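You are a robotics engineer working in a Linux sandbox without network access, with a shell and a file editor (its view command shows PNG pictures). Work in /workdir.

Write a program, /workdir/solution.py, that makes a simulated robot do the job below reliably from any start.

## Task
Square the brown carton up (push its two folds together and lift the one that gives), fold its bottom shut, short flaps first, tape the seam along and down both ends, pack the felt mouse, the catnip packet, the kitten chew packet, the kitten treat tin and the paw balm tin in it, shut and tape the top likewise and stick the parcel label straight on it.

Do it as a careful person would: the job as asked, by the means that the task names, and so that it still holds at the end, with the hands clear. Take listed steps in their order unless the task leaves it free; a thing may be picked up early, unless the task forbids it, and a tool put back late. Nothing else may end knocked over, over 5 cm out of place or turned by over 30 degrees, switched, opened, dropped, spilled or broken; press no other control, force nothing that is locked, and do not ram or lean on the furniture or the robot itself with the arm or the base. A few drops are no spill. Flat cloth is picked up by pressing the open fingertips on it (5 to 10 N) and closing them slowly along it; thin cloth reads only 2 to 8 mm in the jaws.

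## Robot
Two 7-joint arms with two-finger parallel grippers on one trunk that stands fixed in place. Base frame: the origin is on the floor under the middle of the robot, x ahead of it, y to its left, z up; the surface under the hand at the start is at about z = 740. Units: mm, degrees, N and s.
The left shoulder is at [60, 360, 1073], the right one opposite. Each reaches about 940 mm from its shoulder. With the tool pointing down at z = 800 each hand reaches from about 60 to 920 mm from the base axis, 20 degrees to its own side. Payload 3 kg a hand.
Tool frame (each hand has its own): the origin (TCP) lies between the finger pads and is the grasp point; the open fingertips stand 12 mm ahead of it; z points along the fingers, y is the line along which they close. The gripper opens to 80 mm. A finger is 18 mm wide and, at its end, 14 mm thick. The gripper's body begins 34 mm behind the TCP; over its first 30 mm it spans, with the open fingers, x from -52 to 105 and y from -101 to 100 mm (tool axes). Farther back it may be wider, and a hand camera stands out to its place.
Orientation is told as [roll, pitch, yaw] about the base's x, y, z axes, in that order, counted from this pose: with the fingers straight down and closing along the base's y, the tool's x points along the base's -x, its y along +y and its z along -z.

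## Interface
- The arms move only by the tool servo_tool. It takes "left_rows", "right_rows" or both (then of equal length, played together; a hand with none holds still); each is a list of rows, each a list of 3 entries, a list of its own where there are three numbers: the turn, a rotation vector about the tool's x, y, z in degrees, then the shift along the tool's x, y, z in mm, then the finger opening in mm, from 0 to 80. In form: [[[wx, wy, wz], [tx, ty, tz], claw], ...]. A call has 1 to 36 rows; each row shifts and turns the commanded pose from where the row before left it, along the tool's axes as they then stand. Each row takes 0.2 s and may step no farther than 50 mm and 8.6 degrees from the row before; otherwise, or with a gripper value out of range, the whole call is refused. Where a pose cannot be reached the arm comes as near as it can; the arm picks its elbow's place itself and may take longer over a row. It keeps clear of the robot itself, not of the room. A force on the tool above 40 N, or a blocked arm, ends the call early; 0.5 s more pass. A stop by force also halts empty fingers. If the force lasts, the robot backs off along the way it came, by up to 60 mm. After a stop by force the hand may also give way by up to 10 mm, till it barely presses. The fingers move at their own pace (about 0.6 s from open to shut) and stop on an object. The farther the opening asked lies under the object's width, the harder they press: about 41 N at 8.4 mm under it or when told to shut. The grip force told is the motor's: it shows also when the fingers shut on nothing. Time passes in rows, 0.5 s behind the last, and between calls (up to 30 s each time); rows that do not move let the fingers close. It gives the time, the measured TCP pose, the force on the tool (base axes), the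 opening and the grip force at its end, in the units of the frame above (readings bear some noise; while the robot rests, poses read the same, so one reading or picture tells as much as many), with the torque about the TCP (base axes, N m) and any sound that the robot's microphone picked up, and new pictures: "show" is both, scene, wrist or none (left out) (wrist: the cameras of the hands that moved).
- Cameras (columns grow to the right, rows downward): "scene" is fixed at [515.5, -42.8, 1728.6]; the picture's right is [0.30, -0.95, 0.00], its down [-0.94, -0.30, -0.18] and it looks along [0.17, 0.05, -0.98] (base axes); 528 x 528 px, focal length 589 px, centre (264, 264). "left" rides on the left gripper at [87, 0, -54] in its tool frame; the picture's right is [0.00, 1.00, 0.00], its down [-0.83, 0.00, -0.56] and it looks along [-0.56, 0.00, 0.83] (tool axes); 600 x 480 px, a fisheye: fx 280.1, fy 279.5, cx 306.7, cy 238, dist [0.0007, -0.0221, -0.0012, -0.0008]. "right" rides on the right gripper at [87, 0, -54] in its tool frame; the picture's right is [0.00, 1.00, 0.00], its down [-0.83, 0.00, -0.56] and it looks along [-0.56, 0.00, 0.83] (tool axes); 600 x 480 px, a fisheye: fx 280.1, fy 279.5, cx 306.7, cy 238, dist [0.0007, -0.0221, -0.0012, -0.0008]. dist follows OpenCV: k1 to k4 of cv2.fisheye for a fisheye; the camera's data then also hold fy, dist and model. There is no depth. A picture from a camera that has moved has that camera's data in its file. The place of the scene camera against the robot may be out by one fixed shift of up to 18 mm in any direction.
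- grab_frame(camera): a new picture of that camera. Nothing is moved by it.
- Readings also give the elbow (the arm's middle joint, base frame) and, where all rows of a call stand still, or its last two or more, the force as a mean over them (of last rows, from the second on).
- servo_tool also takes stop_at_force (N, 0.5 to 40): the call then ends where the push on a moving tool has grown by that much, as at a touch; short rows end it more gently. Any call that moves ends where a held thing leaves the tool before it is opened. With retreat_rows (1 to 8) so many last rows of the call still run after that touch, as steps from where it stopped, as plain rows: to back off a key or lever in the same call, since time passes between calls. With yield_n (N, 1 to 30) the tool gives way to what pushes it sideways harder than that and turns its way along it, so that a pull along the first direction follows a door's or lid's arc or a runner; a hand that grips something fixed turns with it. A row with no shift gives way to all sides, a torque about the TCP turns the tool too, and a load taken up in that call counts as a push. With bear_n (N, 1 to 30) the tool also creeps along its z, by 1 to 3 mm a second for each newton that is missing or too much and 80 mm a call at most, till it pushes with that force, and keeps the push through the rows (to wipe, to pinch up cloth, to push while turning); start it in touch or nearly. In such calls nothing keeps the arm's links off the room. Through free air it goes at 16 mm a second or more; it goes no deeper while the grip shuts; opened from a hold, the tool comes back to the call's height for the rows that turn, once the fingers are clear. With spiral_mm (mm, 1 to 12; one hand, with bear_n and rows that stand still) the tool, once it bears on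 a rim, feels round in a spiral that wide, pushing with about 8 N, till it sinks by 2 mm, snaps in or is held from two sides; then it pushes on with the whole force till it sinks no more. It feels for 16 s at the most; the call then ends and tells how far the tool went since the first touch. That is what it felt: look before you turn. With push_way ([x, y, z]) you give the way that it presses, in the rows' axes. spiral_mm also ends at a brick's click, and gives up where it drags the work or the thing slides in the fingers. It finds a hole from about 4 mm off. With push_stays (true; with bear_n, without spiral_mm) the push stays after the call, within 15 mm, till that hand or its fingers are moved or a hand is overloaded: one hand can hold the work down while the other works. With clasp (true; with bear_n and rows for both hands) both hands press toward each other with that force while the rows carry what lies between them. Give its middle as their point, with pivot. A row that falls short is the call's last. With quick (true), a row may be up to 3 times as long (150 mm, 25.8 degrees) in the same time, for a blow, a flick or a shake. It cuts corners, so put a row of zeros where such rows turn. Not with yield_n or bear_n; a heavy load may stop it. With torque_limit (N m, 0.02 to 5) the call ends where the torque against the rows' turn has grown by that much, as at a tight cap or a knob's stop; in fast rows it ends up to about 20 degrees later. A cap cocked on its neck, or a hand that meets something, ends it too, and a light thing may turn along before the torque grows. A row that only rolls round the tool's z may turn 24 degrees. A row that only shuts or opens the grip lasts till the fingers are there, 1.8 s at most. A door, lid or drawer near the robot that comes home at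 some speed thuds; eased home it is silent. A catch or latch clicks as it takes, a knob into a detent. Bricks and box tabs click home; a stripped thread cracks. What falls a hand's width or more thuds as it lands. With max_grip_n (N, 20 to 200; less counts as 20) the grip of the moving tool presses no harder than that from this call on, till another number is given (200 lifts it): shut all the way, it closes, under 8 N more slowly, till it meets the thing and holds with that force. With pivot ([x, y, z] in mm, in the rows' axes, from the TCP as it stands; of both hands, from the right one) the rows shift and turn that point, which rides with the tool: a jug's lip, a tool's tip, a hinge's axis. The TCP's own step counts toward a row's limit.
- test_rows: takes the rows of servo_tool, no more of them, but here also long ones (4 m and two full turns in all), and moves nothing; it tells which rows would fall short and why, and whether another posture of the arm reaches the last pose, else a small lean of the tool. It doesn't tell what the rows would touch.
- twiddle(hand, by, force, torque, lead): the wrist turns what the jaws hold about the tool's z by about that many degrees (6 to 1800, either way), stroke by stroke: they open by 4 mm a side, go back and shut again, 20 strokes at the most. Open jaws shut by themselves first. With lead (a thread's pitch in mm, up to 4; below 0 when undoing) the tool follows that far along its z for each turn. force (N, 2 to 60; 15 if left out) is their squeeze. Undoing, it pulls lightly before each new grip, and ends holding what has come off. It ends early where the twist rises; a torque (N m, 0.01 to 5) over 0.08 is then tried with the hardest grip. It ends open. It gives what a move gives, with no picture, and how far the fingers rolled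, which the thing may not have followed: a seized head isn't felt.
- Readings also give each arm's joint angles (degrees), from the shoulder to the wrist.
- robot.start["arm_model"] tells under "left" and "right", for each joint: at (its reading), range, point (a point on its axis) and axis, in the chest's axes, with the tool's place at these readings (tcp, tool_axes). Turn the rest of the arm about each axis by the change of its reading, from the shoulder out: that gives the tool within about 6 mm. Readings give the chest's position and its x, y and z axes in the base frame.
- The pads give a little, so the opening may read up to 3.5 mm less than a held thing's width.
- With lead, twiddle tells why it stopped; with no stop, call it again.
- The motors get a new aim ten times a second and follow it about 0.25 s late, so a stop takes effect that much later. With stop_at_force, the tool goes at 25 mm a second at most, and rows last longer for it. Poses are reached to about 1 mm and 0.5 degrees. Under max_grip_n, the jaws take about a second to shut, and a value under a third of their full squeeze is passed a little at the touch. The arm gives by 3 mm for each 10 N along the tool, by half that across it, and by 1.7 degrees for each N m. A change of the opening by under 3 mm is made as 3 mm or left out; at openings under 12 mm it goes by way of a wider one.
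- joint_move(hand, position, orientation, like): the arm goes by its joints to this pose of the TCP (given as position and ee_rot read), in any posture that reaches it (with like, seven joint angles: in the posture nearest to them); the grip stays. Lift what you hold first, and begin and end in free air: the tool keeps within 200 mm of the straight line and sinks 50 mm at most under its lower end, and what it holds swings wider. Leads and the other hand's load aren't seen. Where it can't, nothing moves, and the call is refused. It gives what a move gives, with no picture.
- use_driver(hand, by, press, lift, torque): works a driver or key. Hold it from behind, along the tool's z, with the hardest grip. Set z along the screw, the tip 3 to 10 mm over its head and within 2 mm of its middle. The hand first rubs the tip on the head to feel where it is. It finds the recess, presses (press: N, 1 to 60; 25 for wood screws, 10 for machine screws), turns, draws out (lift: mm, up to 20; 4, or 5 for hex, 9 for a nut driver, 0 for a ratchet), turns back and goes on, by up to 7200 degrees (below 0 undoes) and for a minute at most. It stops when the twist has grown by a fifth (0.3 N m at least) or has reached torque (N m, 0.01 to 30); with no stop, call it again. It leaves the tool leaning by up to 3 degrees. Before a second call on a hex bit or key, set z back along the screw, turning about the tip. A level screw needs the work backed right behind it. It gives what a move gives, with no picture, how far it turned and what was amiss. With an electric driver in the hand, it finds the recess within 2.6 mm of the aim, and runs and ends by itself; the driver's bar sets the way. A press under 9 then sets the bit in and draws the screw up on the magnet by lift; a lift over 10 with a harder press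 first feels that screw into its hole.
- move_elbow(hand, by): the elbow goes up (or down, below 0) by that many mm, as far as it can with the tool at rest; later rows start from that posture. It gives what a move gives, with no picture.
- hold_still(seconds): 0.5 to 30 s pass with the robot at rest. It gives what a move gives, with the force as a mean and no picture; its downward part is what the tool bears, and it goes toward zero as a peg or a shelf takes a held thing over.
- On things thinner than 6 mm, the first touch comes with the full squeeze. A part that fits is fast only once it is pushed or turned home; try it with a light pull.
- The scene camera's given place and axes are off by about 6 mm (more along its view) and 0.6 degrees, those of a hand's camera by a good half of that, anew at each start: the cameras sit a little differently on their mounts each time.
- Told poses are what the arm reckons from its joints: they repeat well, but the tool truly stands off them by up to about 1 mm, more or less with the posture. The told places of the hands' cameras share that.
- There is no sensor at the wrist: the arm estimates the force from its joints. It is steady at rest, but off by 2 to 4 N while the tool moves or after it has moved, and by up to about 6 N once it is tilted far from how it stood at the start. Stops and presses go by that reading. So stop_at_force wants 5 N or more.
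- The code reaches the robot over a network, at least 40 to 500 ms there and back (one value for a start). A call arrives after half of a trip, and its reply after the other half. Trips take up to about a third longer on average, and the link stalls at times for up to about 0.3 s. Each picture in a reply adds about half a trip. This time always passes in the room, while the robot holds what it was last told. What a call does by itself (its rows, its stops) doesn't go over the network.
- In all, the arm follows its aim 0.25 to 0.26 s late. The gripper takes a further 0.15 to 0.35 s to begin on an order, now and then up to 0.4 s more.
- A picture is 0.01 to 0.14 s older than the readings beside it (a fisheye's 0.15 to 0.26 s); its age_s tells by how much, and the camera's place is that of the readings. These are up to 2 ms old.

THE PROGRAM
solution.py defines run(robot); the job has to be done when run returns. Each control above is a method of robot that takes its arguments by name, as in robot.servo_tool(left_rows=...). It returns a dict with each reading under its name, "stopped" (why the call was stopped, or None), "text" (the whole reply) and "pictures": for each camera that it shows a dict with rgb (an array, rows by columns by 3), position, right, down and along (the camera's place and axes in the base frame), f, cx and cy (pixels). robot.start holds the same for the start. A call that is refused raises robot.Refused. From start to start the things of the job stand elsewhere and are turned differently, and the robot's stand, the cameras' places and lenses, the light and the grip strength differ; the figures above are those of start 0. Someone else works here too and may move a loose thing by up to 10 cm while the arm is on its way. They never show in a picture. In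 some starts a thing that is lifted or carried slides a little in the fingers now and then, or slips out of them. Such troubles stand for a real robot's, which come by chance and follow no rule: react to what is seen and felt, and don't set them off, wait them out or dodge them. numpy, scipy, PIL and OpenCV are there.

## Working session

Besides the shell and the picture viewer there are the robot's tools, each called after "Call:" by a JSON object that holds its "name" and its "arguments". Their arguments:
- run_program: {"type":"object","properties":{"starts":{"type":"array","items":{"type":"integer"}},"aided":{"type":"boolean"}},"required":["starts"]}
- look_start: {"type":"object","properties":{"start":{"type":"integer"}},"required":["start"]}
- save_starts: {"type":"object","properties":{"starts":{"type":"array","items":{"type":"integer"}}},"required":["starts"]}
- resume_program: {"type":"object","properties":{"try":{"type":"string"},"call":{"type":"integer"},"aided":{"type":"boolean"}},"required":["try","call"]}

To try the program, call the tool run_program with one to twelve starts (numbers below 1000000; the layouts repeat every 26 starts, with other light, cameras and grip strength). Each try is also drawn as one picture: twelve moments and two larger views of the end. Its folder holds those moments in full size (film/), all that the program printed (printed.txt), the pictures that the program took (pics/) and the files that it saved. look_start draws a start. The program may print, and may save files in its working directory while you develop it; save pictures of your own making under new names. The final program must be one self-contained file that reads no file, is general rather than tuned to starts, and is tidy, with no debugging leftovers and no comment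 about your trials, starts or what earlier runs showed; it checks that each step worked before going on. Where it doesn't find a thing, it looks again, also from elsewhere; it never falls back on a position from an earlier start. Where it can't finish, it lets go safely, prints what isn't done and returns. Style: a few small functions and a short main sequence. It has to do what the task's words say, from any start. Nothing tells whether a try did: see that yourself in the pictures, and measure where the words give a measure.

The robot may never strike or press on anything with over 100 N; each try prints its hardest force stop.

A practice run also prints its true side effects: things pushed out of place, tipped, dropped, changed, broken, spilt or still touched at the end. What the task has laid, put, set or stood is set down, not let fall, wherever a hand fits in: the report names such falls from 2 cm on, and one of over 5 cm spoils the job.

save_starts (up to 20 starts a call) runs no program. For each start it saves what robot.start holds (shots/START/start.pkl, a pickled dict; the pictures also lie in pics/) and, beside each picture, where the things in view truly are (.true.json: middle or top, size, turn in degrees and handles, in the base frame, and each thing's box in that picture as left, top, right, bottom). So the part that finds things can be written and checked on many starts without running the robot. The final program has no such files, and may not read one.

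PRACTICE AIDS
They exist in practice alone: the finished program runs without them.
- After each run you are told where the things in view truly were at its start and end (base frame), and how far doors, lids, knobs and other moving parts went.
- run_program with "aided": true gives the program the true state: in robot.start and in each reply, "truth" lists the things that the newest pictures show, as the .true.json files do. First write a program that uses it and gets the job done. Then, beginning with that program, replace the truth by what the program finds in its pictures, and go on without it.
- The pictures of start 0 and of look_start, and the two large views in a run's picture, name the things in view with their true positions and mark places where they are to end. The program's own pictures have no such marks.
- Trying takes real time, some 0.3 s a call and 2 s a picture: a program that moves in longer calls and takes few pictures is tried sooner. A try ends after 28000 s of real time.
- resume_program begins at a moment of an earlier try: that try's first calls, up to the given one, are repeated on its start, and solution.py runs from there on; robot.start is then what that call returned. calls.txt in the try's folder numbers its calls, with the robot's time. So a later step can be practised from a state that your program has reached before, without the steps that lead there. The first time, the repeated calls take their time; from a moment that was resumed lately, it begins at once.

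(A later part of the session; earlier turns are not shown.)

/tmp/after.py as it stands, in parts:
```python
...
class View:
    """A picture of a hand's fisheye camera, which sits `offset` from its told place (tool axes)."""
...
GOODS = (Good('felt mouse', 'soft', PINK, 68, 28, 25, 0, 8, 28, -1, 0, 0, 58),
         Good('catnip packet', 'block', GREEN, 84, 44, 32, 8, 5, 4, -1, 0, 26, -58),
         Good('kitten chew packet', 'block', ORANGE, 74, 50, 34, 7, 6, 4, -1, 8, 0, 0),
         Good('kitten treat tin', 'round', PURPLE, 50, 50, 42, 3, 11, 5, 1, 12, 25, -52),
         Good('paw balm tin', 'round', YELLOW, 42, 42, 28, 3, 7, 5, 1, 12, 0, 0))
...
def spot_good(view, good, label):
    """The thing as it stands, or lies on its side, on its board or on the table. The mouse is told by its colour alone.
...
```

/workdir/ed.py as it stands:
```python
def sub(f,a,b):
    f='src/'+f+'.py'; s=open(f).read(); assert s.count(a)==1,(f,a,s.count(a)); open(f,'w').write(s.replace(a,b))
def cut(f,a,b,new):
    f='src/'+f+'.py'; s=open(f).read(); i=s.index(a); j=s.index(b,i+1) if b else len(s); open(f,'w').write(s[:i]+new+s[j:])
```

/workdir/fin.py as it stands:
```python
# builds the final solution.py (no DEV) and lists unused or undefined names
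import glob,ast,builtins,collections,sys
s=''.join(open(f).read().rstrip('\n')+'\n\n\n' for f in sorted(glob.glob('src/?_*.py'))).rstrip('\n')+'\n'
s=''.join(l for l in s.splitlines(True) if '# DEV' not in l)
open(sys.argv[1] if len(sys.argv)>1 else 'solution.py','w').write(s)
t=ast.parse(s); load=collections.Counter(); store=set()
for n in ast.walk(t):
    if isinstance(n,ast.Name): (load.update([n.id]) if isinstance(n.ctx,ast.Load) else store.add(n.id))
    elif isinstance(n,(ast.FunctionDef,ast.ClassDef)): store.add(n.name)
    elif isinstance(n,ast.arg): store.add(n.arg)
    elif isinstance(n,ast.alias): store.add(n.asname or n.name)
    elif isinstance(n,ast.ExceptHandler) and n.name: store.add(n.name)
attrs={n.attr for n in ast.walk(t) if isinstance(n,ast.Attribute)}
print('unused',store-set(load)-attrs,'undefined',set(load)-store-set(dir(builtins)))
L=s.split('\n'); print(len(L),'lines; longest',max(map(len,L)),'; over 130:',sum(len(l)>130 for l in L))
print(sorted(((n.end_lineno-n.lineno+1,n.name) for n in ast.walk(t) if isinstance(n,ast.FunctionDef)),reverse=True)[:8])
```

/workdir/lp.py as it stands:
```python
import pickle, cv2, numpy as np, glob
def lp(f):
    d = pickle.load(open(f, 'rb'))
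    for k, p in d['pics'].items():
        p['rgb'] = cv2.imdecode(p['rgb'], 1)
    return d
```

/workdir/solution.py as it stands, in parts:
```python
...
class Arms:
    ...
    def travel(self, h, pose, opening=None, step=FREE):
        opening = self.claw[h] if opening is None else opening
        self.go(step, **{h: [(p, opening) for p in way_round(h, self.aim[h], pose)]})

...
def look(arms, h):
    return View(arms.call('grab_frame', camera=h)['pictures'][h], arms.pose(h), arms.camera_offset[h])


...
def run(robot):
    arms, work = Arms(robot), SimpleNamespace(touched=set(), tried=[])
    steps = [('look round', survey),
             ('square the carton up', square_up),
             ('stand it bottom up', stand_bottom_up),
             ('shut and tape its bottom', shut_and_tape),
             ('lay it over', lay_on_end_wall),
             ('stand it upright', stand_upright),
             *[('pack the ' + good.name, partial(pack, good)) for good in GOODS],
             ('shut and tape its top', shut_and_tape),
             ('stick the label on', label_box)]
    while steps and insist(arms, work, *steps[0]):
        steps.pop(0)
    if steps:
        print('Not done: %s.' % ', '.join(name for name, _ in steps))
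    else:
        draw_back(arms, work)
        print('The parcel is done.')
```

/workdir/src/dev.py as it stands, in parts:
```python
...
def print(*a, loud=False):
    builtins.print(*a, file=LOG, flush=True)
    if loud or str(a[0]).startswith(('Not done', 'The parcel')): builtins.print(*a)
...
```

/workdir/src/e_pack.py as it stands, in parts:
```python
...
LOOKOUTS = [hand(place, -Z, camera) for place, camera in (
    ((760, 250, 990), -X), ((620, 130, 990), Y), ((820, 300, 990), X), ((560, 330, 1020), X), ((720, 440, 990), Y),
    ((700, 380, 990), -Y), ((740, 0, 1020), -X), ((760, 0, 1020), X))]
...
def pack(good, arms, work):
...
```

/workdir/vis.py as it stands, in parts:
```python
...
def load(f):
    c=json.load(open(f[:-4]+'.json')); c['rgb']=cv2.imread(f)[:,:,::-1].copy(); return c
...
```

```bash
cd /workdir && grep -B16 "FAILED" runs/133_start2005/log.txt | sed 's/np.float64//g' | cut -c1-170 | head -12; sed -n '/^def grasp/,$p' src/e_pack.py | grep -v "# DEV"
```

```text
STEP #263 t=575 pack the kitten chew packet
SEE 33 #266 t=581 kitten chew packet [751.3 316.5  87.1] q0.15 err [-0.7  1.5] (0, 751, 317, 87, 0.24, 0.5) (0, 836, 194, -42, 0.23, 0.6) 
   choice [ 0  0 10  0] 7 [751.3 316.5 784. ] 34
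SEE 34 #270 t=589 kitten chew packet [752.1 315.4  86.3] q0.30 err [0.1 0.4] (0, 752, 315, 86, 0.3, 0.6) (0, 752, 315, 87, 0.3, 0.6) 
   choice [ 0  0 10  0] 7 [752.1 315.4 784. ] 34
   grip 47.9 0.1
   low way 110
SEE 35 #279 t=609 carton [ 590.2 -114.8  -18.    -2.2   -3.4   -1.    -1.9  -27.6] q0.19 err [ 1.3  1.8 -0.  -0.2] bt-29 fb90 ft0 lt0 rt-1 
rest 776.0 #282 t=621 l[ 584.6 -145.   778.1] F[-0.1 -2.   0.5] w48 q[ 26  56  21  83 -16  42 -59]
SEE 36 #288 t=629 carton [ 591.8 -112.2  -17.4   -2.1   -2.9   -0.9   -1.7  -28.6] q0.19 err [0.9 1.1 0.6 0.6] bt-29 fb90 ft0 lt0 rt-1 
   packed felt[ 60.  -3. -72.] y-102 t57 catnip[-82. -31. -69.] y-107 t0
   in box kitten chew packet 0
def grasp(arms, good):
    """Shut the jaws gently; if they meet nothing, the thing may lie on its other side."""
    for width in (good.width, good.height):
        if not arms.holds('left') or arms.claw['left'] > good.width:
            arms.jaws('left', max(0, width - good.squeeze), grip=20)
    if not arms.holds('left') or arms.width('left') > max(good.width, good.height) + 6:
        raise Trouble('the %s is not well in the fingers' % good.name)


def get_at(arms, work, good):
    """Hover at the thing. Where the hand has no room, or has failed twice, the carton or the thing is moved first."""
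    def see(seen):
        return find(arms, good.name, lambda views: spot_good(views[0], seen, work.label), ('left',))

    for tries_left in (3, 2, 1, 0):
        seen, others = search(arms, work, good)
        blocks = others + carton_blocks(work.carton.frame)
        seen = home_in(seen, lambda seen: hover_at(arms, seen, blocks), see, lambda seen: seen.top)
        grip, clear, way_up = hover_at(arms, seen, blocks)
        failures = sum(np.linalg.norm((seen.top - top)[:3, 3]) < 8 for top in work.tried)
        if clear and failures < 2 or not tries_left:
            break
        if not (drag_carton(arms, work, place_away_from(seen, others)) or push_clear(arms, seen, blocks)):
            break
    return seen, blocks, grip, clear, way_up


def pick(arms, work, good):
    """Take the thing up, and tell how it lay."""
    seen, blocks, grip, clear, way_up = get_at(arms, work, good)
    work.tried.append(seen.top)
    if clear:
        arms.go(left=grip @ shift(z=-45))
    if arms.move(12, feel=10, left=[grip] if clear else [way_up[0], grip]):
        raise Trouble('the hand met something on its way to the ' + good.name)
    grasp(arms, seen)
    arms.move(10, left=grip @ shift(z=-40))
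    arms.move(25, left=low_way(seen, grip, work.carton.frame, blocks) or way_up)
    return seen


def inside(box, good, height, lean=0.0, x=0.0):
    """The hand in a thing's row. It only fits in lengthwise and in the middle, its camera over the other row."""
    y = good.row * (22.5 + 0.85 * good.pitch) + np.interp(height, (12, 27, 36), (0, 4, 10))
    tilt = turn(Y, lean) @ shift(z=-67) @ turn(X, good.row * good.pitch)
    return box @ shift(x, y, height + 67 * cos(lean)) @ tilt @ hand((0, 0, 0), -Z, -good.row * Y)


def put_in(arms, good, box):
    """Lower the thing till it stands, and let go. If it touches too soon, it is tried once more after a new look."""
    below = (good.height - good.grip_depth) * cos(good.lean) + good.width / 2 * sin(good.lean)
    rest, x = FLOOR + max(26 if good.row < 0 else 31, below), 0 if good.lean else 4
    arms.travel('left', inside(box, good, 150), step=25)
    for highest in (rest + 12, -10):
        box = unless_moved(box, see_box(arms, box, OPEN, ('left',)).frame)
        way = [inside(box, good, height) for height in (130, 60, 36, 27, 12, 0)]
        leaning = [inside(box, good, max(-20, rest + 22), good.lean), inside(box, good, rest + 12, good.lean, x)]
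        arms.go(left=way[0])
        if not arms.move(12, feel=8, left=way[1:] + leaning):
            arms.move(2, feel=5, left=inside(box, good, rest, good.lean, x))
        if not arms.holds('left'):
            raise Trouble('the %s has slipped' % good.name)
        if (arms.pose('left') - box)[2, 3] < highest:
            arms.jaws('left', max(good.width, arms.width('left')) + 8)
            arms.move(20, left=inside(box, good, max(-20, rest + 26), good.lean))
            return box
        way_up = [pose for pose in way[::-1] if pose[2, 3] > arms.aim['left'][2, 3]]
        arms.move(15, left=way_up + [inside(box, good, 150)])
        box = see_box(arms, box, OPEN, ('left',)).frame
    raise Trouble('the %s does not go into the carton' % good.name)


def make_room(arms, good, box):
    """Put the shut fingers down beside the thing, and push it to its end of the carton by opening them."""
    opening, (lean, first, last) = 2 * (abs(good.push_to) - 18), (26, 0, 4) if good.push_to > 0 else (0, 4, -4)
    arms.move(left=[(inside(box, good, -15, lean, first), 0)] * 2)
    if not arms.move(8, feel=8, left=inside(box, good, FLOOR + 29, lean, first)):
        sweep = [(inside(box, good, FLOOR + 29, lean * (1 - part), first + (last - first) * part), part * opening)
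                 for part in np.linspace(0.1, 1, 10)]
        arms.move(left=sweep)
        arms.move(left=(inside(box, good, FLOOR + 29), opening - 20))


def lies_in(arms, work, good):
    """Look into the carton from above the thing's own row, then from above the other, and tell if it is there."""
    for row in (good.row, -good.row):
        arms.travel('left', inside(work.carton.frame, good._replace(row=row), 150), 80)
        work.carton = see_box(arms, work.carton.frame, OPEN, ('left',))._replace(skew=None)
        points = apply(work.carton.frame, grid(range(-110, 111, 2), range(-85, 86, 2), (FLOOR + good.height,)))
        area = 4 * look(arms, 'left').shows(good.colour, points, points).sum()
        if area > 180:
            return True
    return False


def pack(good, arms, work):
    arms.go(right=RIGHT_ASIDE)
    if good.name in work.touched and lies_in(arms, work, good):
        return
    work.touched.add(good.name)
    good = pick(arms, work, good)
    drag_carton(arms, work, PACKING_PLACE)
    box = put_in(arms, good, work.carton.frame)
    if good.push_to:
        make_room(arms, good, box)
    arms.move(20, left=[inside(box, good, height) for height in (-15, 0, 12, 27, 36, 60)])
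    arms.move(left=inside(box, good, 150))
    if not lies_in(arms, work, good):
        raise Trouble('the %s is not in the carton' % good.name)
```

```bash
cd /workdir && grep -n "LOOKOUTS" src/*.py | head; sed -n '/^def spot_good/,/^def things_about/p' src/e_pack.py | grep -v "# DEV" | head -40; sed -n '/^def search/,/^def [a-z_]*(/p' src/e_pack.py | grep -v "# DEV"; grep -c "is not in the carton" runs/*/log.txt runs/*/printed.txt | grep -v ":0" | tr '\n' ' ' | sed 's/runs.//g; s/.log.txt//g; s/.printed.txt/p/g'
```

```text
src/e_pack.py:14:LOOKOUTS = [hand(place, -Z, camera) for place, camera in (
src/e_pack.py:227:    for place in LOOKOUTS:
def spot_good(view, good, label):
    """The thing as it stands, or lies on its side, on its board or on the table. The mouse is told by its colour alone.

    As glare may hide a colour, a thing that was seen before is also sought where it was then."""
    patches = [(patch, base) for base in (BOARD, TABLE)
               for patch in view.patches(good.colour, base + 0.6 * good.height)[:6]
               if patch[0] > label[0, 3] - 110 and -300 < patch[1] < label[1, 3] + 200 and patch[3] < 130
               and np.linalg.norm(patch[:2] - view.place[:2]) < 360
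               and (gap([(*patch[:2], TABLE)], [goods_board(label)]) < 0) == (base == BOARD)]
    if good.shape == 'soft':
        return next((good._replace(top=level(*patch[:2], base + good.height, patch[2]))
                     for patch, base in patches if 55 < patch[3] < 85 and 20 < patch[4] < 40), None)
    if good.top is not None:
        patches.append((spot(good.top), good.top[2, 3] - good.height))
    best, least = None, 0.12
    for way in (good, good._replace(width=good.height, height=good.width)):
        for patch, base in patches:
            seen, quality, share = fit_good(view, way, patch[:3], base)
            quality *= (1 if share > 0.33 else 0.7 * (good.top is not None)) * (0.85 if way.width < way.height else 1)
            if quality > least:
                best, least = seen, quality
    return best


def things_about(goods, label):
def search(arms, work, good):
    """Look from place to place for a thing and for those that still wait. Gives it and the blocks round it."""
    goods = [good] + [other for other in GOODS if other.name not in work.touched]
    seen = [None] * len(goods)
    for place in LOOKOUTS:
        if not all(seen):
            arms.travel('left', place, 80)
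            view = look(arms, 'left')
            seen = [before or spot_good(view, sought, work.label) for before, sought in zip(seen, goods)]
    if not seen[0]:
        raise Trouble('the %s cannot be found' % good.name)
    return seen[0], things_about(seen[1:], work.label) + fixtures(work)


def low_way(good, grip, box, blocks):
077_start44:2 077_start46:2 077_start47:2 077_start48:2 133_start2005:2 077_start44p:1 077_start46p:1 077_start47p:1 077_start48p:1 133_start2005p:1 
```

```bash
cd /workdir && sed -n 14,17p src/e_pack.py; python3 fin.py /tmp/after.py > /dev/null; cat > k61.py <<'E'
exec(open('/tmp/after.py').read())
from lp import *
import glob, pickle
from multiprocessing import Pool
def job(d):
    L=open(d+'/log.txt').read().split('\n')
    i=[k for k,l in enumerate(L) if l.startswith('SEE') and 'paw balm tin' in l]
    if not i: return None
    n=int(L[i[0]].split()[1]); v=lp('%s/v%03d_tin.pkl'%(d,n))
    ck=sorted(glob.glob(d+'/ck*.pkl'),key=lambda f:int(f.split('ck')[-1][:-4]))[-1]
    label=pickle.load(open(ck,'rb'))[1]['label']
    view=View(v['pics']['left'],v['poses']['left'],v['offset']['left'])
    return d[5:],[(g.name,s.top[:3,3].round().tolist()) for g in GOODS[:4] for s in [spot_good(view,g,label)] if s]
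D=[d for d in sorted(glob.glob('runs/*')) if d[5:8] in ('103','109','113','116','128','132','133')]
with Pool(2) as p: R=[r for r in p.map(job,D) if r]
print(len(R),[r for r in R if r[1]])
E
time python3 k61.py
```

```text
LOOKOUTS = [hand(place, -Z, camera) for place, camera in (
    ((760, 250, 990), -X), ((620, 130, 990), Y), ((820, 300, 990), X), ((560, 330, 1020), X), ((720, 440, 990), Y),
    ((700, 380, 990), -Y), ((740, 0, 1020), -X), ((760, 0, 1020), X))]

57 []
real	0m9.888s
user	0m14.706s
sys	0m3.683s
```

```bash
cd /workdir && python3 - <<'E'
from ed import *
s=open('src/e_pack.py').read().rstrip('\n')+'''


def pack_strays(arms, work):
    """Look over the board once more, and pack whatever has turned up there again."""
    arms.travel('left', LOOKOUTS[0], 80)
    view = look(arms, 'left')
    for good in GOODS:
        if spot_good(view, good, work.label):
            pack(good, arms, work)


'''
open('src/e_pack.py','w').write(s)
sub('z_main',"""             ('shut and tape its top', shut_and_tape),
""","""             ('see that nothing is left out', pack_strays),
             ('shut and tape its top', shut_and_tape),
""")
E
python3 fin.py; cp -r src old/src_134; cp solution.py old/final_134.py; grep -n -i "truth\|DEV\|open(\|pickle" solution.py | head
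```

```text
unused {'__init__', '_'} undefined set()
1702 lines; longest 120 ; over 130: 0
[(26, 'move'), (26, 'edge_profiles'), (23, 'shut_long_flaps'), (23, 'lay_on_end_wall'), (22, 'stick_label'), (22, 'spot_good'), (22, 'put_in'), (22, 'bend_creases')]
```

Call:
{"name": "run_program", "arguments": {"starts": [1025,1026,1027,1028,1029,1030,1031,1032,1033,1034,1035,1036]}}

```text
start 1025: the program ran to its end; ended at 1067 s after 488 calls; force stops 0; side effects: none; picture: runs/134_start1025/film.png
truly, at the start (base frame, mm): brown carton middle [705.0, -51.0, 742.0], turned -102.0 degrees; felt mouse middle [661.0, 123.0, 762.0], turned 0.0 degrees; brown carton inside top [666.0, -43.0, 828.0], turned -102.0 degrees; catnip packet middle [836.0, 263.0, 766.0], turned -88.0 degrees; kitten chew packet middle [752.0, 265.0, 767.0], turned -93.0 degrees; kitten treat tin middle [836.0, 143.0, 771.0], turned -90.0 degrees; paw balm tin middle [756.0, 165.0, 764.0], turned -90.0 degrees; parcel label middle [583.0, 247.0, 825.0], turned -90.0 degrees; label feeder middle [609.0, 247.0, 787.0], turned -90.0 degrees; brown carton back bottom flap middle [582.0, -198.0, 752.0], turned to 0.0 degrees (shut 90.0, open 0.0); brown carton back wall middle [669.0, -217.0, 752.0], turned to 178.0 degrees (shut 90.0, open 0.0); brown carton right bottom flap middle [581.0, -224.0, 745.0], turned to -0.0 degrees (shut 90.0, open 0.0); brown carton right wall middle [664.0, -242.0, 745.0], turned to 2.0 degrees (shut 90.0, open 0.0); brown carton back top flap middle [756.0, -236.0, 752.0], turned to 0.0 degrees (shut 90.0, open 0.0); tea towel middle [450.0, 652.0, 882.0], its own corners [[283.0, 765.0, 880.0], [285.0, 761.0, 882.0], [292.0, 762.0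, 883.0], [296.0, 762.0, 886.0]], 27% lying open; brown carton right top flap middle [747.0, -260.0, 745.0], turned to -0.0 degrees (shut 90.0, open 0.0)
truly, at the end (base frame, mm): brown carton middle [647.0, -223.0, 787.0], turned 160.0 degrees; parcel label middle [659.0, -179.0, 835.0], turned -110.0 degrees; brown carton front top flap middle [662.0, -183.0, 833.0], turned to 90.2 degrees (shut 90.0, open 0.0); label feeder middle [609.0, 247.0, 787.0], turned -90.0 degrees; blue tape gun middle [681.0, -484.0, 779.0], turned 1.0 degrees; brown carton left top flap middle [738.0, -166.0, 829.0], turned to 89.9 degrees (shut 90.0, open 0.0); brown carton right top flap middle [610.0, -116.0, 829.0], turned to 89.9 degrees (shut 90.0, open 0.0); tape gun board middle [686.0, -484.0, 745.0], turned -93.0 degrees; brown carton back top flap middle [686.0, -99.0, 833.0], turned to 90.2 degrees (shut 90.0, open 0.0); goods board middle [700.0, 205.0, 745.0], turned -90.0 degrees; brown carton left wall middle [779.0, -179.0, 787.0], turned to 87.7 degrees (shut 90.0, open 0.0); brown carton right wall middle [569.0, -102.0, 787.0], turned to 87.7 degrees (shut 90.0, open 0.0)
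truly, parts that move: brown carton back bottom flap turns from 90 (shut) to 0 (open) degrees: 0 at the start, -35 to 90.3 on the way, 90 at the end; brown carton back wall turns from 90 (shut) to 0 (open) degrees: 178 at the start, 45.3 to 178 on the way, 92.3 at the end; brown carton right bottom flap turns from 90 (shut) to 0 (open) degrees: -0 at the start, -0 to 92 on the way, 89.7 at the end; brown carton right wall turns from 90 (shut) to 0 (open) degrees: 2 at the start, 2 to 134.7 on the way, 87.7 at the end; brown carton back top flap turns from 90 (shut) to 0 (open) degrees: 0 at the start, -35.1 to 90.3 on the way, 90.2 at the end; brown carton right top flap turns from 90 (shut) to 0 (open) degrees: -0 at the start, -0.9 to 91.5 on the way, 89.9 at the end; brown carton front bottom flap turns from 90 (shut) to 0 (open) degrees: 0 at the start, -1.5 to 90.3 on the way, 90 at the end; brown carton left wall turns from 90 (shut) to 0 (open) degrees: 2 at the start, 2 to 134.7 on the way, 87.7 at the end
The parcel is done.

start 1026: the program ran to its end; ended at 1108 s after 489 calls; force stops 0; side effects: none; picture: runs/134_start1026/film.png
truly, at the start (base frame, mm): brown carton middle [636.0, -48.0, 742.0], turned -108.0 degrees; felt mouse middle [661.0, 123.0, 762.0], turned 0.0 degrees; brown carton inside top [599.0, -36.0, 828.0], turned -108.0 degrees; catnip packet middle [836.0, 263.0, 766.0], turned -88.0 degrees; kitten chew packet middle [752.0, 265.0, 767.0], turned -93.0 degrees; kitten treat tin middle [836.0, 143.0, 771.0], turned -90.0 degrees; paw balm tin middle [756.0, 165.0, 764.0], turned -90.0 degrees; parcel label middle [583.0, 247.0, 825.0], turned -90.0 degrees; brown carton back wall middle [583.0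, -209.0, 752.0], turned to 178.0 degrees (shut 90.0, open 0.0); brown carton back bottom flap middle [499.0, -182.0, 752.0], turned to 0.0 degrees (shut 90.0, open 0.0); brown carton back top flap middle [668.0, -237.0, 752.0], turned to 0.0 degrees (shut 90.0, open 0.0); label feeder middle [609.0, 247.0, 787.0], turned -90.0 degrees; brown carton front bottom flap middle [552.0, -20.0, 742.0], turned to 0.0 degrees (shut 90.0, open 0.0); brown carton left wall middle [644.0, -24.0, 749.0], turned to 2.0 degrees (shut 90.0, open 0.0); brown carton left bottom flap middle [564.0, 2.0, 749.0], turned to 0.0 degrees (shut 90.0, open 0.0); brown carton front top flap middle [721.0, -76.0, 742.0], turned to 0.0 degrees (shut 90.0, open 0.0)
truly, at the end (base frame, mm): brown carton middle [649.0, -222.0, 787.0], turned 160.0 degrees; parcel label middle [661.0, -176.0, 835.0], turned -109.0 degrees; label feeder middle [609.0, 247.0, 787.0], turned -90.0 degrees; brown carton front top flap middle [663.0, -181.0, 833.0], turned to 90.2 degrees (shut 90.0, open 0.0); blue tape gun middle [723.0, -498.0, 779.0], turned -6.0 degrees; brown carton left top flap middle [739.0, -163.0, 829.0], turned to 89.9 degrees (shut 90.0, open 0.0); brown carton right top flap middle [610.0, -114.0, 829.0], turned to 89.9 degrees (shut 90.0, open 0.0); tape gun board middle [729.0, -497.0, 745.0], turned -99.0 degrees; brown carton back top flap middle [686.0, -97.0, 833.0], turned to 90.2 degrees (shut 90.0, open 0.0); goods board middle [700.0, 205.0, 745.0], turned -90.0 degrees; brown carton left wall middle [780.0, -176.0, 787.0], turned to 87.7 degrees (shut 90.0, open 0.0); brown carton right wall middle [569.0, -101.0, 787.0], turned to 87.7 degrees (shut 90.0, open 0.0)
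truly, parts that move: brown carton back wall turns from 90 (shut) to 0 (open) degrees: 178 at the start, 45 to 178 on the way, 92.3 at the end; brown carton back bottom flap turns from 90 (shut) to 0 (open) degrees: 0 at the start, -34.9 to 90.3 on the way, 90 at the end; brown carton back top flap turns from 90 (shut) to 0 (open) degrees: 0 at the start, -35.3 to 90.3 on the way, 90.2 at the end; brown carton front bottom flap turns from 90 (shut) to 0 (open) degrees: 0 at the start, -1.5 to 90.3 on the way, 90 at the end; brown carton left wall turns from 90 (shut) to 0 (open) degrees: 2 at the start, 2 to 135 on the way, 87.7 at the end; brown carton left bottom flap turns from 90 (shut) to 0 (open) degrees: 0 at the start, 0 to 91.2 on the way, 89.7 at the end; brown carton front top flap turns from 90 (shut) to 0 (open) degrees: 0 at the start, -1.5 to 90.3 on the way, 90.2 at the end; brown carton right top flap turns from 90 (shut) to 0 (open) degrees: -0 at the start, -1 to 91.6 on the way, 89.9 at the end
The parcel is done.

start 1027: the program ran to its end; ended at 1008 s after 490 calls; force stops 0; side effects: none; picture: runs/134_start1027/film.png
truly, at the start (base frame, mm): brown carton middle [694.0, -104.0, 742.0], turned -99.0 degrees; felt mouse middle [667.0, 128.0, 762.0], turned 0.0 degrees; brown carton inside top [655.0, -97.0, 828.0], turned -99.0 degrees; catnip packet middle [842.0, 268.0, 766.0], turned -88.0 degrees; kitten chew packet middle [758.0, 270.0, 767.0], turned -93.0 degrees; kitten treat tin middle [842.0, 148.0, 771.0], turned -90.0 degrees; paw balm tin middle [762.0, 170.0, 764.0], turned -90.0 degrees; parcel label middle [589.0, 252.0, 825.0], turned -90.0 degrees; label feeder middle [615.0, 252.0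, 787.0], turned -90.0 degrees; brown carton back bottom flap middle [578.0, -257.0, 752.0], turned to 0.0 degrees (shut 90.0, open 0.0); brown carton front bottom flap middle [606.0, -89.0, 742.0], turned to 0.0 degrees (shut 90.0, open 0.0); brown carton left bottom flap middle [614.0, -65.0, 749.0], turned to 0.0 degrees (shut 90.0, open 0.0); brown carton right bottom flap middle [578.0, -282.0, 745.0], turned to -0.0 degrees (shut 90.0, open 0.0); brown carton back wall middle [666.0, -271.0, 752.0], turned to 178.0 degrees (shut 90.0, open 0.0); goods board middle [706.0, 210.0, 745.0], turned -90.0 degrees; brown carton left wall middle [698.0, -79.0, 749.0], turned to 2.0 degrees (shut 90.0, open 0.0)
truly, at the end (base frame, mm): brown carton middle [645.0, -222.0, 787.0], turned 159.0 degrees; parcel label middle [656.0, -179.0, 835.0], turned -110.0 degrees; brown carton front top flap middle [660.0, -182.0, 833.0], turned to 90.1 degrees (shut 90.0, open 0.0); label feeder middle [615.0, 252.0, 787.0], turned -90.0 degrees; brown carton left top flap middle [736.0, -166.0, 829.0], turned to 89.8 degrees (shut 90.0, open 0.0); brown carton right top flap middle [608.0, -114.0, 829.0], turned to 89.8 degrees (shut 90.0, open 0.0); tea towel middle [450.0, 652.0, 882.0], its own corners [[283.0, 765.0, 880.0], [285.0, 761.0, 882.0], [292.0, 762.0, 883.0], [296.0, 762.0, 886.0]], 27% lying open; blue tape gun middle [755.0, -503.0, 779.0], turned 19.0 degrees; brown carton back top flap middle [685.0, -98.0, 833.0], turned to 90.1 degrees (shut 90.0, open 0.0); goods board middle [706.0, 210.0, 745.0], turned -90.0 degrees; tape gun board middle [761.0, -500.0, 745.0], turned -74.0 degrees; brown carton left wall middle [777.0, -179.0, 787.0], turned to 87.7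 degrees (shut 90.0, open 0.0); brown carton right wall middle [568.0, -100.0, 787.0], turned to 87.7 degrees (shut 90.0, open 0.0)
truly, parts that move: brown carton back bottom flap turns from 90 (shut) to 0 (open) degrees: 0 at the start, -35.1 to 90.3 on the way, 90 at the end; brown carton front bottom flap turns from 90 (shut) to 0 (open) degrees: 0 at the start, -1.5 to 90.3 on the way, 90 at the end; brown carton left bottom flap turns from 90 (shut) to 0 (open) degrees: 0 at the start, 0 to 90.9 on the way, 89.7 at the end; brown carton right bottom flap turns from 90 (shut) to 0 (open) degrees: -0 at the start, -0 to 90.7 on the way, 89.7 at the end; brown carton back wall turns from 90 (shut) to 0 (open) degrees: 178 at the start, 45 to 178 on the way, 92.3 at the end; brown carton left wall turns from 90 (shut) to 0 (open) degrees: 2 at the start, 2 to 135 on the way, 87.7 at the end; brown carton right wall turns from 90 (shut) to 0 (open) degrees: 2 at the start, 2 to 135 on the way, 87.7 at the end; brown carton right top flap turns from 90 (shut) to 0 (open) degrees: -0 at the start, -1.4 to 91.1 on the way, 89.8 at the end
The parcel is done.

start 1028: the program ran to its end; ended at 1068 s after 513 calls; force stops 0; side effects: none; picture: runs/134_start1028/film.png
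truly, at the start (base frame, mm): brown carton middle [632.0, -19.0, 742.0], turned -75.0 degrees; felt mouse middle [661.0, 173.0, 762.0], turned 0.0 degrees; brown carton inside top [594.0, -30.0, 828.0], turned -75.0 degrees; catnip packet middle [836.0, 313.0, 766.0], turned -88.0 degrees; kitten chew packet middle [752.0, 315.0, 767.0], turned -93.0 degrees; kitten treat tin middle [836.0, 193.0, 771.0], turned -90.0 degrees; paw balm tin middle [756.0, 215.0, 764.0], turned -90.0 degrees; parcel label middle [583.0, 297.0, 825.0], turned -90.0 degrees; label feeder middle [609.0, 297.0, 787.0], turned -90.0 degrees; brown carton back wall middle [676.0, -183.0, 752.0], turned to 178.0 degrees (shut 90.0, open 0.0); brown carton back bottom flap middle [591.0, -206.0, 752.0], turned to 0.0 degrees (shut 90.0, open 0.0); brown carton right wall middle [683.0, -208.0, 745.0], turned to 2.0 degrees (shut 90.0, open 0.0); brown carton right bottom flap middle [601.0, -230.0, 745.0], turned to -0.0 degrees (shut 90.0, open 0.0); brown carton back top flap middle [762.0, -160.0, 752.0], turned to 0.0 degrees (shut 90.0, open 0.0); goods board middle [700.0, 255.0, 745.0], turned -90.0 degrees; brown carton left wall middle [626.0, 5.0, 749.0], turned to 2.0 degrees (shut 90.0, open 0.0)
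truly, at the end (base frame, mm): brown carton middle [650.0, -223.0, 787.0], turned 161.0 degrees; parcel label middle [662.0, -179.0, 835.0], turned -109.0 degrees; label feeder middle [609.0, 297.0, 787.0], turned -90.0 degrees; brown carton front top flap middle [664.0, -182.0, 833.0], turned to 90.2 degrees (shut 90.0, open 0.0); blue tape gun middle [696.0, -444.0, 779.0], turned -11.0 degrees; brown carton left top flap middle [740.0, -164.0, 829.0], turned to 89.9 degrees (shut 90.0, open 0.0); tape gun board middle [703.0, -447.0, 745.0], turned -103.0 degrees; brown carton right top flap middle [611.0, -116.0, 829.0], turned to 89.9 degrees (shut 90.0, open 0.0); goods board middle [700.0, 255.0, 745.0], turned -90.0 degrees; brown carton back top flap middle [687.0, -98.0, 833.0], turned to 90.2 degrees (shut 90.0, open 0.0); brown carton left wall middle [781.0, -177.0, 787.0], turned to 87.7 degrees (shut 90.0, open 0.0); brown carton right wall middle [570.0, -103.0, 787.0], turned to 87.7 degrees (shut 90.0, open 0.0); tea towel middle [450.0, 702.0, 882.0], its own corners [[283.0, 815.0, 880.0], [285.0, 811.0, 882.0], [292.0, 812.0, 883.0], [296.0, 812.0, 886.0]], 27% lying open
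truly, parts that move: brown carton back wall turns from 90 (shut) to 0 (open) degrees: 178 at the start, 45 to 178 on the way, 92.3 at the end; brown carton back bottom flap turns from 90 (shut) to 0 (open) degrees: 0 at the start, -35 to 90.3 on the way, 90 at the end; brown carton right wall turns from 90 (shut) to 0 (open) degrees: 2 at the start, 2 to 135 on the way, 87.7 at the end; brown carton right bottom flap turns from 90 (shut) to 0 (open) degrees: -0 at the start, -0 to 91 on the way, 89.7 at the end; brown carton back top flap turns from 90 (shut) to 0 (open) degrees: 0 at the start, -36.2 to 90.3 on the way, 90.2 at the end; brown carton left wall turns from 90 (shut) to 0 (open) degrees: 2 at the start, 2 to 135 on the way, 87.7 at the end; brown carton front bottom flap turns from 90 (shut) to 0 (open) degrees: 0 at the start, -1.5 to 90.3 on the way, 90 at the end; brown carton right top flap turns from 90 (shut) to 0 (open) degrees: -0 at the start, -1.4 to 91.4 on the way, 89.9 at the end
While trying to pack the paw balm tin: the paw balm tin is not well in the fingers.
The parcel is done.

start 1029: the program ran to its end; ended at 1045 s after 508 calls; force stops 0; side effects: none; picture: runs/134_start1029/film.png
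truly, at the start (base frame, mm): brown carton middle [639.0, -89.0, 742.0], turned -78.0 degrees; felt mouse middle [661.0, 123.0, 762.0], turned 0.0 degrees; brown carton inside top [600.0, -97.0, 828.0], turned -78.0 degrees; catnip packet middle [836.0, 263.0, 766.0], turned -88.0 degrees; kitten chew packet middle [752.0, 265.0, 767.0], turned -93.0 degrees; kitten treat tin middle [836.0, 143.0, 771.0], turned -90.0 degrees; paw balm tin middle [756.0, 165.0, 764.0], turned -90.0 degrees; parcel label middle [583.0, 247.0, 825.0], turned -90.0 degrees; label feeder middle [609.0, 247.0, 787.0], turned -90.0 degrees; brown carton left wall middle [634.0, -64.0, 749.0], turned to 2.0 degrees (shut 90.0, open 0.0); brown carton back wall middle [673.0, -255.0, 752.0], turned to 178.0 degrees (shut 90.0, open 0.0); brown carton left bottom flap middle [550.0, -81.0, 749.0], turned to 0.0 degrees (shut 90.0, open 0.0); brown carton front bottom flap middle [552.0, -106.0, 742.0], turned to 0.0 degrees (shut 90.0, open 0.0); brown carton back bottom flap middle [586.0, -273.0, 752.0], turned to 0.0 degrees (shut 90.0, open 0.0); brown carton left top flap middle [717.0, -47.0, 749.0], turned to 0.0 degrees (shut 90.0, open 0.0); brown carton front top flap middle [726.0, -71.0, 742.0], turned to 0.0 degrees (shut 90.0, open 0.0)
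truly, at the end (base frame, mm): brown carton middle [645.0, -219.0, 787.0], turned 160.0 degrees; parcel label middle [657.0, -175.0, 835.0], turned -109.0 degrees; label feeder middle [609.0, 247.0, 787.0], turned -90.0 degrees; brown carton front top flap middle [659.0, -178.0, 833.0], turned to 90.2 degrees (shut 90.0, open 0.0); brown carton left top flap middle [735.0, -160.0, 829.0], turned to 89.9 degrees (shut 90.0, open 0.0); brown carton right top flap middle [607.0, -111.0, 829.0], turned to 89.9 degrees (shut 90.0, open 0.0); tea towel middle [450.0, 652.0, 882.0], its own corners [[283.0, 765.0, 880.0], [285.0, 761.0, 882.0], [292.0, 762.0, 883.0], [296.0, 762.0, 886.0]], 27% lying open; blue tape gun middle [755.0, -494.0, 779.0], turned -5.0 degrees; brown carton back top flap middle [682.0, -94.0, 833.0], turned to 90.2 degrees (shut 90.0, open 0.0); tape gun board middle [762.0, -492.0, 745.0], turned -98.0 degrees; goods board middle [700.0, 205.0, 745.0], turned -90.0 degrees; brown carton right wall middle [566.0, -98.0, 787.0], turned to 87.7 degrees (shut 90.0, open 0.0)
truly, parts that move: brown carton left wall turns from 90 (shut) to 0 (open) degrees: 2 at the start, 2 to 135 on the way, 87.7 at the end; brown carton back wall turns from 90 (shut) to 0 (open) degrees: 178 at the start, 45 to 178 on the way, 92.3 at the end; brown carton left bottom flap turns from 90 (shut) to 0 (open) degrees: 0 at the start, 0 to 91.5 on the way, 89.7 at the end; brown carton front bottom flap turns from 90 (shut) to 0 (open) degrees: 0 at the start, -1.5 to 90.3 on the way, 90 at the end; brown carton back bottom flap turns from 90 (shut) to 0 (open) degrees: 0 at the start, -36.4 to 90.3 on the way, 90 at the end; brown carton left top flap turns from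 90 (shut) to 0 (open) degrees: 0 at the start, -0.9 to 91 on the way, 89.9 at the end; brown carton front top flap turns from 90 (shut) to 0 (open) degrees: 0 at the start, -1.5 to 90.3 on the way, 90.2 at the end; brown carton right wall turns from 90 (shut) to 0 (open) degrees: 2 at the start, 2 to 135 on the way, 87.7 at the end
While trying to pack the kitten treat tin: the kitten treat tin is not well in the fingers.
The parcel is done.

start 1030: the program ran to its end; ended at 1157 s after 600 calls; force stops 0; side effects: none; picture: runs/134_start1030/film.png
truly, at the start (base frame, mm): brown carton middle [721.0, -45.0, 742.0], turned -85.0 degrees; felt mouse middle [711.0, 123.0, 762.0], turned 0.0 degrees; brown carton inside top [681.0, -49.0, 828.0], turned -85.0 degrees; catnip packet middle [886.0, 263.0, 766.0], turned -88.0 degrees; kitten chew packet middle [802.0, 265.0, 767.0], turned -93.0 degrees; kitten treat tin middle [886.0, 143.0, 771.0], turned -90.0 degrees; paw balm tin middle [806.0, 165.0, 764.0], turned -90.0 degrees; parcel label middle [633.0, 247.0, 825.0], turned -90.0 degrees; brown carton back bottom flap middle [648.0, -222.0, 752.0], turned to 0.0 degrees (shut 90.0, open 0.0); brown carton right bottom flap middle [654.0, -247.0, 745.0], turned to -0.0 degrees (shut 90.0, open 0.0); label feeder middle [659.0, 247.0, 787.0], turned -90.0 degrees; brown carton front bottom flap middle [632.0, -53.0, 742.0], turned to 0.0 degrees (shut 90.0, open 0.0); brown carton left bottom flap middle [634.0, -28.0, 749.0], turned to 0.0 degrees (shut 90.0, open 0.0); brown carton back wall middle [736.0, -214.0, 752.0], turned to 178.0 degrees (shut 90.0, open 0.0); brown carton right wall middle [739.0, -239.0, 745.0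], turned to 2.0 degrees (shut 90.0, open 0.0); tea towel middle [500.0, 652.0, 882.0], its own corners [[333.0, 765.0, 880.0], [335.0, 761.0, 882.0], [342.0, 762.0, 883.0], [346.0, 762.0, 886.0]], 27% lying open
truly, at the end (base frame, mm): brown carton middle [652.0, -221.0, 787.0], turned 161.0 degrees; parcel label middle [663.0, -176.0, 835.0], turned -109.0 degrees; brown carton front top flap middle [666.0, -180.0, 833.0], turned to 90.2 degrees (shut 90.0, open 0.0); label feeder middle [659.0, 247.0, 787.0], turned -90.0 degrees; blue tape gun middle [721.0, -436.0, 779.0], turned -6.0 degrees; tea towel middle [500.0, 652.0, 882.0], its own corners [[333.0, 765.0, 880.0], [335.0, 761.0, 882.0], [342.0, 762.0, 883.0], [346.0, 762.0, 886.0]], 27% lying open; brown carton left top flap middle [741.0, -162.0, 829.0], turned to 89.9 degrees (shut 90.0, open 0.0); brown carton right top flap middle [613.0, -114.0, 829.0], turned to 89.9 degrees (shut 90.0, open 0.0); tape gun board middle [728.0, -435.0, 745.0], turned -98.0 degrees; brown carton back top flap middle [688.0, -96.0, 833.0], turned to 90.2 degrees (shut 90.0, open 0.0); brown carton left wall middle [783.0, -175.0, 787.0], turned to 87.7 degrees (shut 90.0, open 0.0); brown carton right wall middle [571.0, -101.0, 787.0], turned to 87.7 degrees (shut 90.0, open 0.0); goods board middle [750.0, 205.0, 745.0], turned -90.0 degrees; ironing board middle [400.0, 650.0, 439.0], turned 0.0 degrees
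truly, parts that move: brown carton back bottom flap turns from 90 (shut) to 0 (open) degrees: 0 at the start, -35.2 to 90.3 on the way, 90 at the end; brown carton right bottom flap turns from 90 (shut) to 0 (open) degrees: -0 at the start, -0 to 91.1 on the way, 89.7 at the end; brown carton front bottom flap turns from 90 (shut) to 0 (open) degrees: 0 at the start, -1.5 to 90.3 on the way, 90 at the end; brown carton left bottom flap turns from 90 (shut) to 0 (open) degrees: 0 at the start, 0 to 91.5 on the way, 89.7 at the end; brown carton back wall turns from 90 (shut) to 0 (open) degrees: 178 at the start, 45 to 178 on the way, 92.3 at the end; brown carton right wall turns from 90 (shut) to 0 (open) degrees: 2 at the start, 2 to 135 on the way, 87.7 at the end; brown carton back top flap turns from 90 (shut) to 0 (open) degrees: 0 at the start, -35.2 to 90.3 on the way, 90.2 at the end; brown carton right top flap turns from 90 (shut) to 0 (open) degrees: -0 at the start, -1.5 to 91.7 on the way, 89.9 at the end
The tape gun has slid in the fingers.
The tape gun has slid in the fingers.
The tape gun has slid in the fingers.
The tape gun has slid in the fingers.
The parcel is done.

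start 1031: the program ran to its end; ended at 1178 s after 534 calls; force stops 0; side effects: none; picture: runs/134_start1031/film.png
truly, at the start (base frame, mm): brown carton middle [705.0, -65.0, 742.0], turned -100.0 degrees; felt mouse middle [711.0, 123.0, 762.0], turned 0.0 degrees; brown carton inside top [666.0, -58.0, 828.0], turned -100.0 degrees; catnip packet middle [886.0, 263.0, 766.0], turned -88.0 degrees; kitten chew packet middle [802.0, 265.0, 767.0], turned -93.0 degrees; kitten treat tin middle [886.0, 143.0, 771.0], turned -90.0 degrees; paw balm tin middle [806.0, 165.0, 764.0], turned -90.0 degrees; parcel label middle [633.0, 247.0, 825.0], turned -90.0 degrees; label feeder middle [659.0, 247.0, 787.0], turned -90.0 degrees; brown carton back bottom flap middle [587.0, -216.0, 752.0], turned to 0.0 degrees (shut 90.0, open 0.0); brown carton back wall middle [674.0, -232.0, 752.0], turned to 178.0 degrees (shut 90.0, open 0.0); brown carton right bottom flap middle [586.0, -242.0, 745.0], turned to -0.0 degrees (shut 90.0, open 0.0); brown carton right wall middle [670.0, -257.0, 745.0], turned to 2.0 degrees (shut 90.0, open 0.0); brown carton front bottom flap middle [617.0, -49.0, 742.0], turned to 0.0 degrees (shut 90.0, open 0.0); brown carton left bottom flap middle [626.0, -25.0, 749.0], turned to 0.0 degrees (shut 90.0, open 0.0); brown carton back top flap middle [762.0, -248.0, 752.0], turned to 0.0 degrees (shut 90.0, open 0.0)
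truly, at the end (base frame, mm): brown carton middle [648.0, -223.0, 787.0], turned 160.0 degrees; parcel label middle [658.0, -180.0, 835.0], turned -111.0 degrees; brown carton front top flap middle [663.0, -182.0, 833.0], turned to 90.1 degrees (shut 90.0, open 0.0); label feeder middle [659.0, 247.0, 787.0], turned -90.0 degrees; blue tape gun middle [709.0, -482.0, 779.0], turned 9.0 degrees; tea towel middle [500.0, 652.0, 882.0], its own corners [[333.0, 765.0, 880.0], [335.0, 761.0, 882.0], [342.0, 762.0, 883.0], [346.0, 762.0, 886.0]], 27% lying open; brown carton left top flap middle [739.0, -165.0, 829.0], turned to 89.8 degrees (shut 90.0, open 0.0); brown carton right top flap middle [610.0, -115.0, 829.0], turned to 89.8 degrees (shut 90.0, open 0.0); tape gun board middle [714.0, -480.0, 745.0], turned -84.0 degrees; brown carton back top flap middle [686.0, -98.0, 833.0], turned to 90.1 degrees (shut 90.0, open 0.0); brown carton left wall middle [780.0, -178.0, 787.0], turned to 87.7 degrees (shut 90.0, open 0.0); brown carton right wall middle [569.0, -102.0, 787.0], turned to 87.7 degrees (shut 90.0, open 0.0); goods board middle [750.0, 205.0, 745.0], turned -90.0 degrees; ironing board middle [400.0, 650.0, 439.0], turned 0.0 degrees
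truly, parts that move: brown carton back bottom flap turns from 90 (shut) to 0 (open) degrees: 0 at the start, -35.6 to 90.3 on the way, 90 at the end; brown carton back wall turns from 90 (shut) to 0 (open) degrees: 178 at the start, 45 to 178 on the way, 92.3 at the end; brown carton right bottom flap turns from 90 (shut) to 0 (open) degrees: -0 at the start, -0 to 91.2 on the way, 89.7 at the end; brown carton right wall turns from 90 (shut) to 0 (open) degrees: 2 at the start, 2 to 135 on the way, 87.7 at the end; brown carton front bottom flap turns from 90 (shut) to 0 (open) degrees: 0 at the start, -1.5 to 90.3 on the way, 90 at the end; brown carton left bottom flap turns from 90 (shut) to 0 (open) degrees: 0 at the start, 0 to 91.4 on the way, 89.7 at the end; brown carton back top flap turns from 90 (shut) to 0 (open) degrees: 0 at the start, -34.7 to 90.3 on the way, 90.1 at the end; brown carton right top flap turns from 90 (shut) to 0 (open) degrees: -0 at the start, -1.3 to 91.3 on the way, 89.8 at the end
While trying to pack the paw balm tin: stopped in row 4 (left hand): the held thing left the tool; the commanded pose is now the measured one.
While trying to pack the paw balm tin: the paw balm tin is not well in the fingers.
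The parcel is done.

start 1032: the program ran to its end; ended at 1017 s after 499 calls; force stops 0; side effects: gift balm on the floor; picture: runs/134_start1032/film.png
truly, at the start (base frame, mm): brown carton middle [647.0, -37.0, 742.0], turned -98.0 degrees; felt mouse middle [661.0, 173.0, 762.0], turned 0.0 degrees; brown carton inside top [608.0, -32.0, 828.0], turned -98.0 degrees; catnip packet middle [836.0, 313.0, 766.0], turned -88.0 degrees; kitten chew packet middle [752.0, 315.0, 767.0], turned -93.0 degrees; kitten treat tin middle [836.0, 193.0, 771.0], turned -90.0 degrees; paw balm tin middle [756.0, 215.0, 764.0], turned -90.0 degrees; parcel label middle [583.0, 297.0, 825.0], turned -90.0 degrees; label feeder middle [609.0, 297.0, 787.0], turned -90.0 degrees; brown carton back bottom flap middle [535.0, -193.0, 752.0], turned to 0.0 degrees (shut 90.0, open 0.0); brown carton right bottom flap middle [535.0, -218.0, 745.0], turned to -0.0 degrees (shut 90.0, open 0.0); brown carton back wall middle [623.0, -205.0, 752.0], turned to 178.0 degrees (shut 90.0, open 0.0); brown carton right wall middle [619.0, -230.0, 745.0], turned to 2.0 degrees (shut 90.0, open 0.0); goods board middle [700.0, 255.0, 745.0], turned -90.0 degrees; brown carton front bottom flap middle [559.0, -25.0, 742.0], turned to 0.0 degrees (shut 90.0, open 0.0); brown carton back top flap middle [711.0, -218.0, 752.0], turned to 0.0 degrees (shut 90.0, open 0.0)
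truly, at the end (base frame, mm): brown carton middle [565.0, -200.0, 787.0], turned 160.0 degrees; brown carton inside top [594.0, -119.0, 748.0], turned 160.0 degrees; catnip packet middle [503.0, -120.0, 763.0], turned -109.0 degrees; kitten chew packet middle [582.0, -153.0, 762.0], turned -110.0 degrees; kitten treat tin middle [527.0, -49.0, 768.0], turned 31.0 degrees; paw balm tin middle [262.0, 120.0, 21.0], turned 39.0 degrees; parcel label middle [583.0, 297.0, 825.0], turned -90.0 degrees; brown carton front top flap middle [564.0, -201.0, 876.0], turned to -1.4 degrees (shut 90.0, open 0.0); label feeder middle [609.0, 297.0, 787.0], turned -90.0 degrees; brown carton left top flap middle [697.0, -156.0, 872.0], turned to -1.4 degrees (shut 90.0, open 0.0); blue tape gun middle [766.0, -449.0, 779.0], turned 1.0 degrees; goods board middle [700.0, 255.0, 745.0], turned -90.0 degrees; brown carton right top flap middle [485.0, -79.0, 872.0], turned to -1.4 degrees (shut 90.0, open 0.0); brown carton left wall middle [696.0, -156.0, 787.0], turned to 87.8 degrees (shut 90.0, open 0.0); tape gun board middle [771.0, -449.0, 745.0], turned -92.0 degrees; tea towel middle [450.0, 702.0, 882.0], its own corners [[283.0, 815.0, 880.0], [285.0, 811.0, 882.0], [292.0, 812.0, 883.0], [296.0, 812.0, 886.0]], 27% lying open
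truly, parts that move: brown carton back bottom flap turns from 90 (shut) to 0 (open) degrees: 0 at the start, -34.9 to 90.3 on the way, 90.1 at the end; brown carton right bottom flap turns from 90 (shut) to 0 (open) degrees: -0 at the start, -0 to 91.3 on the way, 89.8 at the end; brown carton back wall turns from 90 (shut) to 0 (open) degrees: 178 at the start, 45 to 178 on the way, 92.2 at the end; brown carton right wall turns from 90 (shut) to 0 (open) degrees: 2 at the start, 2 to 135 on the way, 87.8 at the end; brown carton front bottom flap turns from 90 (shut) to 0 (open) degrees: 0 at the start, -1.5 to 90.3 on the way, 90.1 at the end; brown carton back top flap turns from 90 (shut) to 0 (open) degrees: 0 at the start, -34.5 to 1.7 on the way, -29.3 at the end; brown carton left bottom flap turns from 90 (shut) to 0 (open) degrees: 0 at the start, 0 to 91.7 on the way, 89.8 at the end; brown carton right top flap turns from 90 (shut) to 0 (open) degrees: -0 at the start, -1.4 to -0 on the way, -1.4 at the end
While trying to pack the paw balm tin: stopped in row 11 (left hand): the held thing left the tool; the commanded pose is now the measured one.
While trying to pack the paw balm tin: the paw balm tin cannot be found.
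While trying to pack the paw balm tin: the paw balm tin cannot be found.
While trying to pack the paw balm tin: the paw balm tin cannot be found.
While trying to pack the paw balm tin: the paw balm tin cannot be found.
While trying to pack the paw balm tin: the paw balm tin cannot be found.
While trying to pack the paw balm tin: the paw balm tin cannot be found.
Not done: pack the paw balm tin, see that nothing is left out, shut and tape its top, stick the label on.

start 1033: the program ran to its end; ended at 979 s after 483 calls; force stops 0; side effects: none; picture: runs/134_start1033/film.png
truly, at the start (base frame, mm): brown carton middle [632.0, -19.0, 742.0], turned -83.0 degrees; felt mouse middle [661.0, 173.0, 762.0], turned 0.0 degrees; brown carton inside top [593.0, -23.0, 828.0], turned -83.0 degrees; catnip packet middle [836.0, 313.0, 766.0], turned -88.0 degrees; kitten chew packet middle [752.0, 315.0, 767.0], turned -93.0 degrees; kitten treat tin middle [836.0, 193.0, 771.0], turned -90.0 degrees; paw balm tin middle [756.0, 215.0, 764.0], turned -90.0 degrees; parcel label middle [583.0, 297.0, 825.0], turned -90.0 degrees; label feeder middle [609.0, 297.0, 787.0], turned -90.0 degrees; brown carton back wall middle [653.0, -187.0, 752.0], turned to 178.0 degrees (shut 90.0, open 0.0); brown carton back bottom flap middle [564.0, -198.0, 752.0], turned to 0.0 degrees (shut 90.0, open 0.0); brown carton right wall middle [656.0, -212.0, 745.0], turned to 2.0 degrees (shut 90.0, open 0.0); brown carton right bottom flap middle [571.0, -222.0, 745.0], turned to -0.0 degrees (shut 90.0, open 0.0); brown carton back top flap middle [741.0, -177.0, 752.0], turned to 0.0 degrees (shut 90.0, open 0.0); brown carton right top flap middle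 [740.0, -202.0, 745.0], turned to -0.0 degrees (shut 90.0, open 0.0); brown carton left wall middle [629.0, 6.0, 749.0], turned to 2.0 degrees (shut 90.0, open 0.0)
truly, at the end (base frame, mm): brown carton middle [650.0, -224.0, 787.0], turned 161.0 degrees; parcel label middle [660.0, -182.0, 835.0], turned -110.0 degrees; label feeder middle [609.0, 297.0, 787.0], turned -90.0 degrees; brown carton front top flap middle [664.0, -183.0, 833.0], turned to 90.2 degrees (shut 90.0, open 0.0); blue tape gun middle [730.0, -452.0, 779.0], turned -5.0 degrees; brown carton left top flap middle [740.0, -165.0, 829.0], turned to 89.9 degrees (shut 90.0, open 0.0); brown carton right top flap middle [611.0, -117.0, 829.0], turned to 89.9 degrees (shut 90.0, open 0.0); tape gun board middle [737.0, -453.0, 745.0], turned -98.0 degrees; goods board middle [700.0, 255.0, 745.0], turned -90.0 degrees; brown carton back top flap middle [687.0, -99.0, 833.0], turned to 90.2 degrees (shut 90.0, open 0.0); brown carton left wall middle [781.0, -178.0, 787.0], turned to 87.7 degrees (shut 90.0, open 0.0); brown carton right wall middle [570.0, -104.0, 787.0], turned to 87.7 degrees (shut 90.0, open 0.0); tea towel middle [450.0, 702.0, 882.0], its own corners [[283.0, 815.0, 880.0], [285.0, 811.0, 882.0], [292.0, 812.0, 883.0], [296.0, 812.0, 886.0]], 27% lying open
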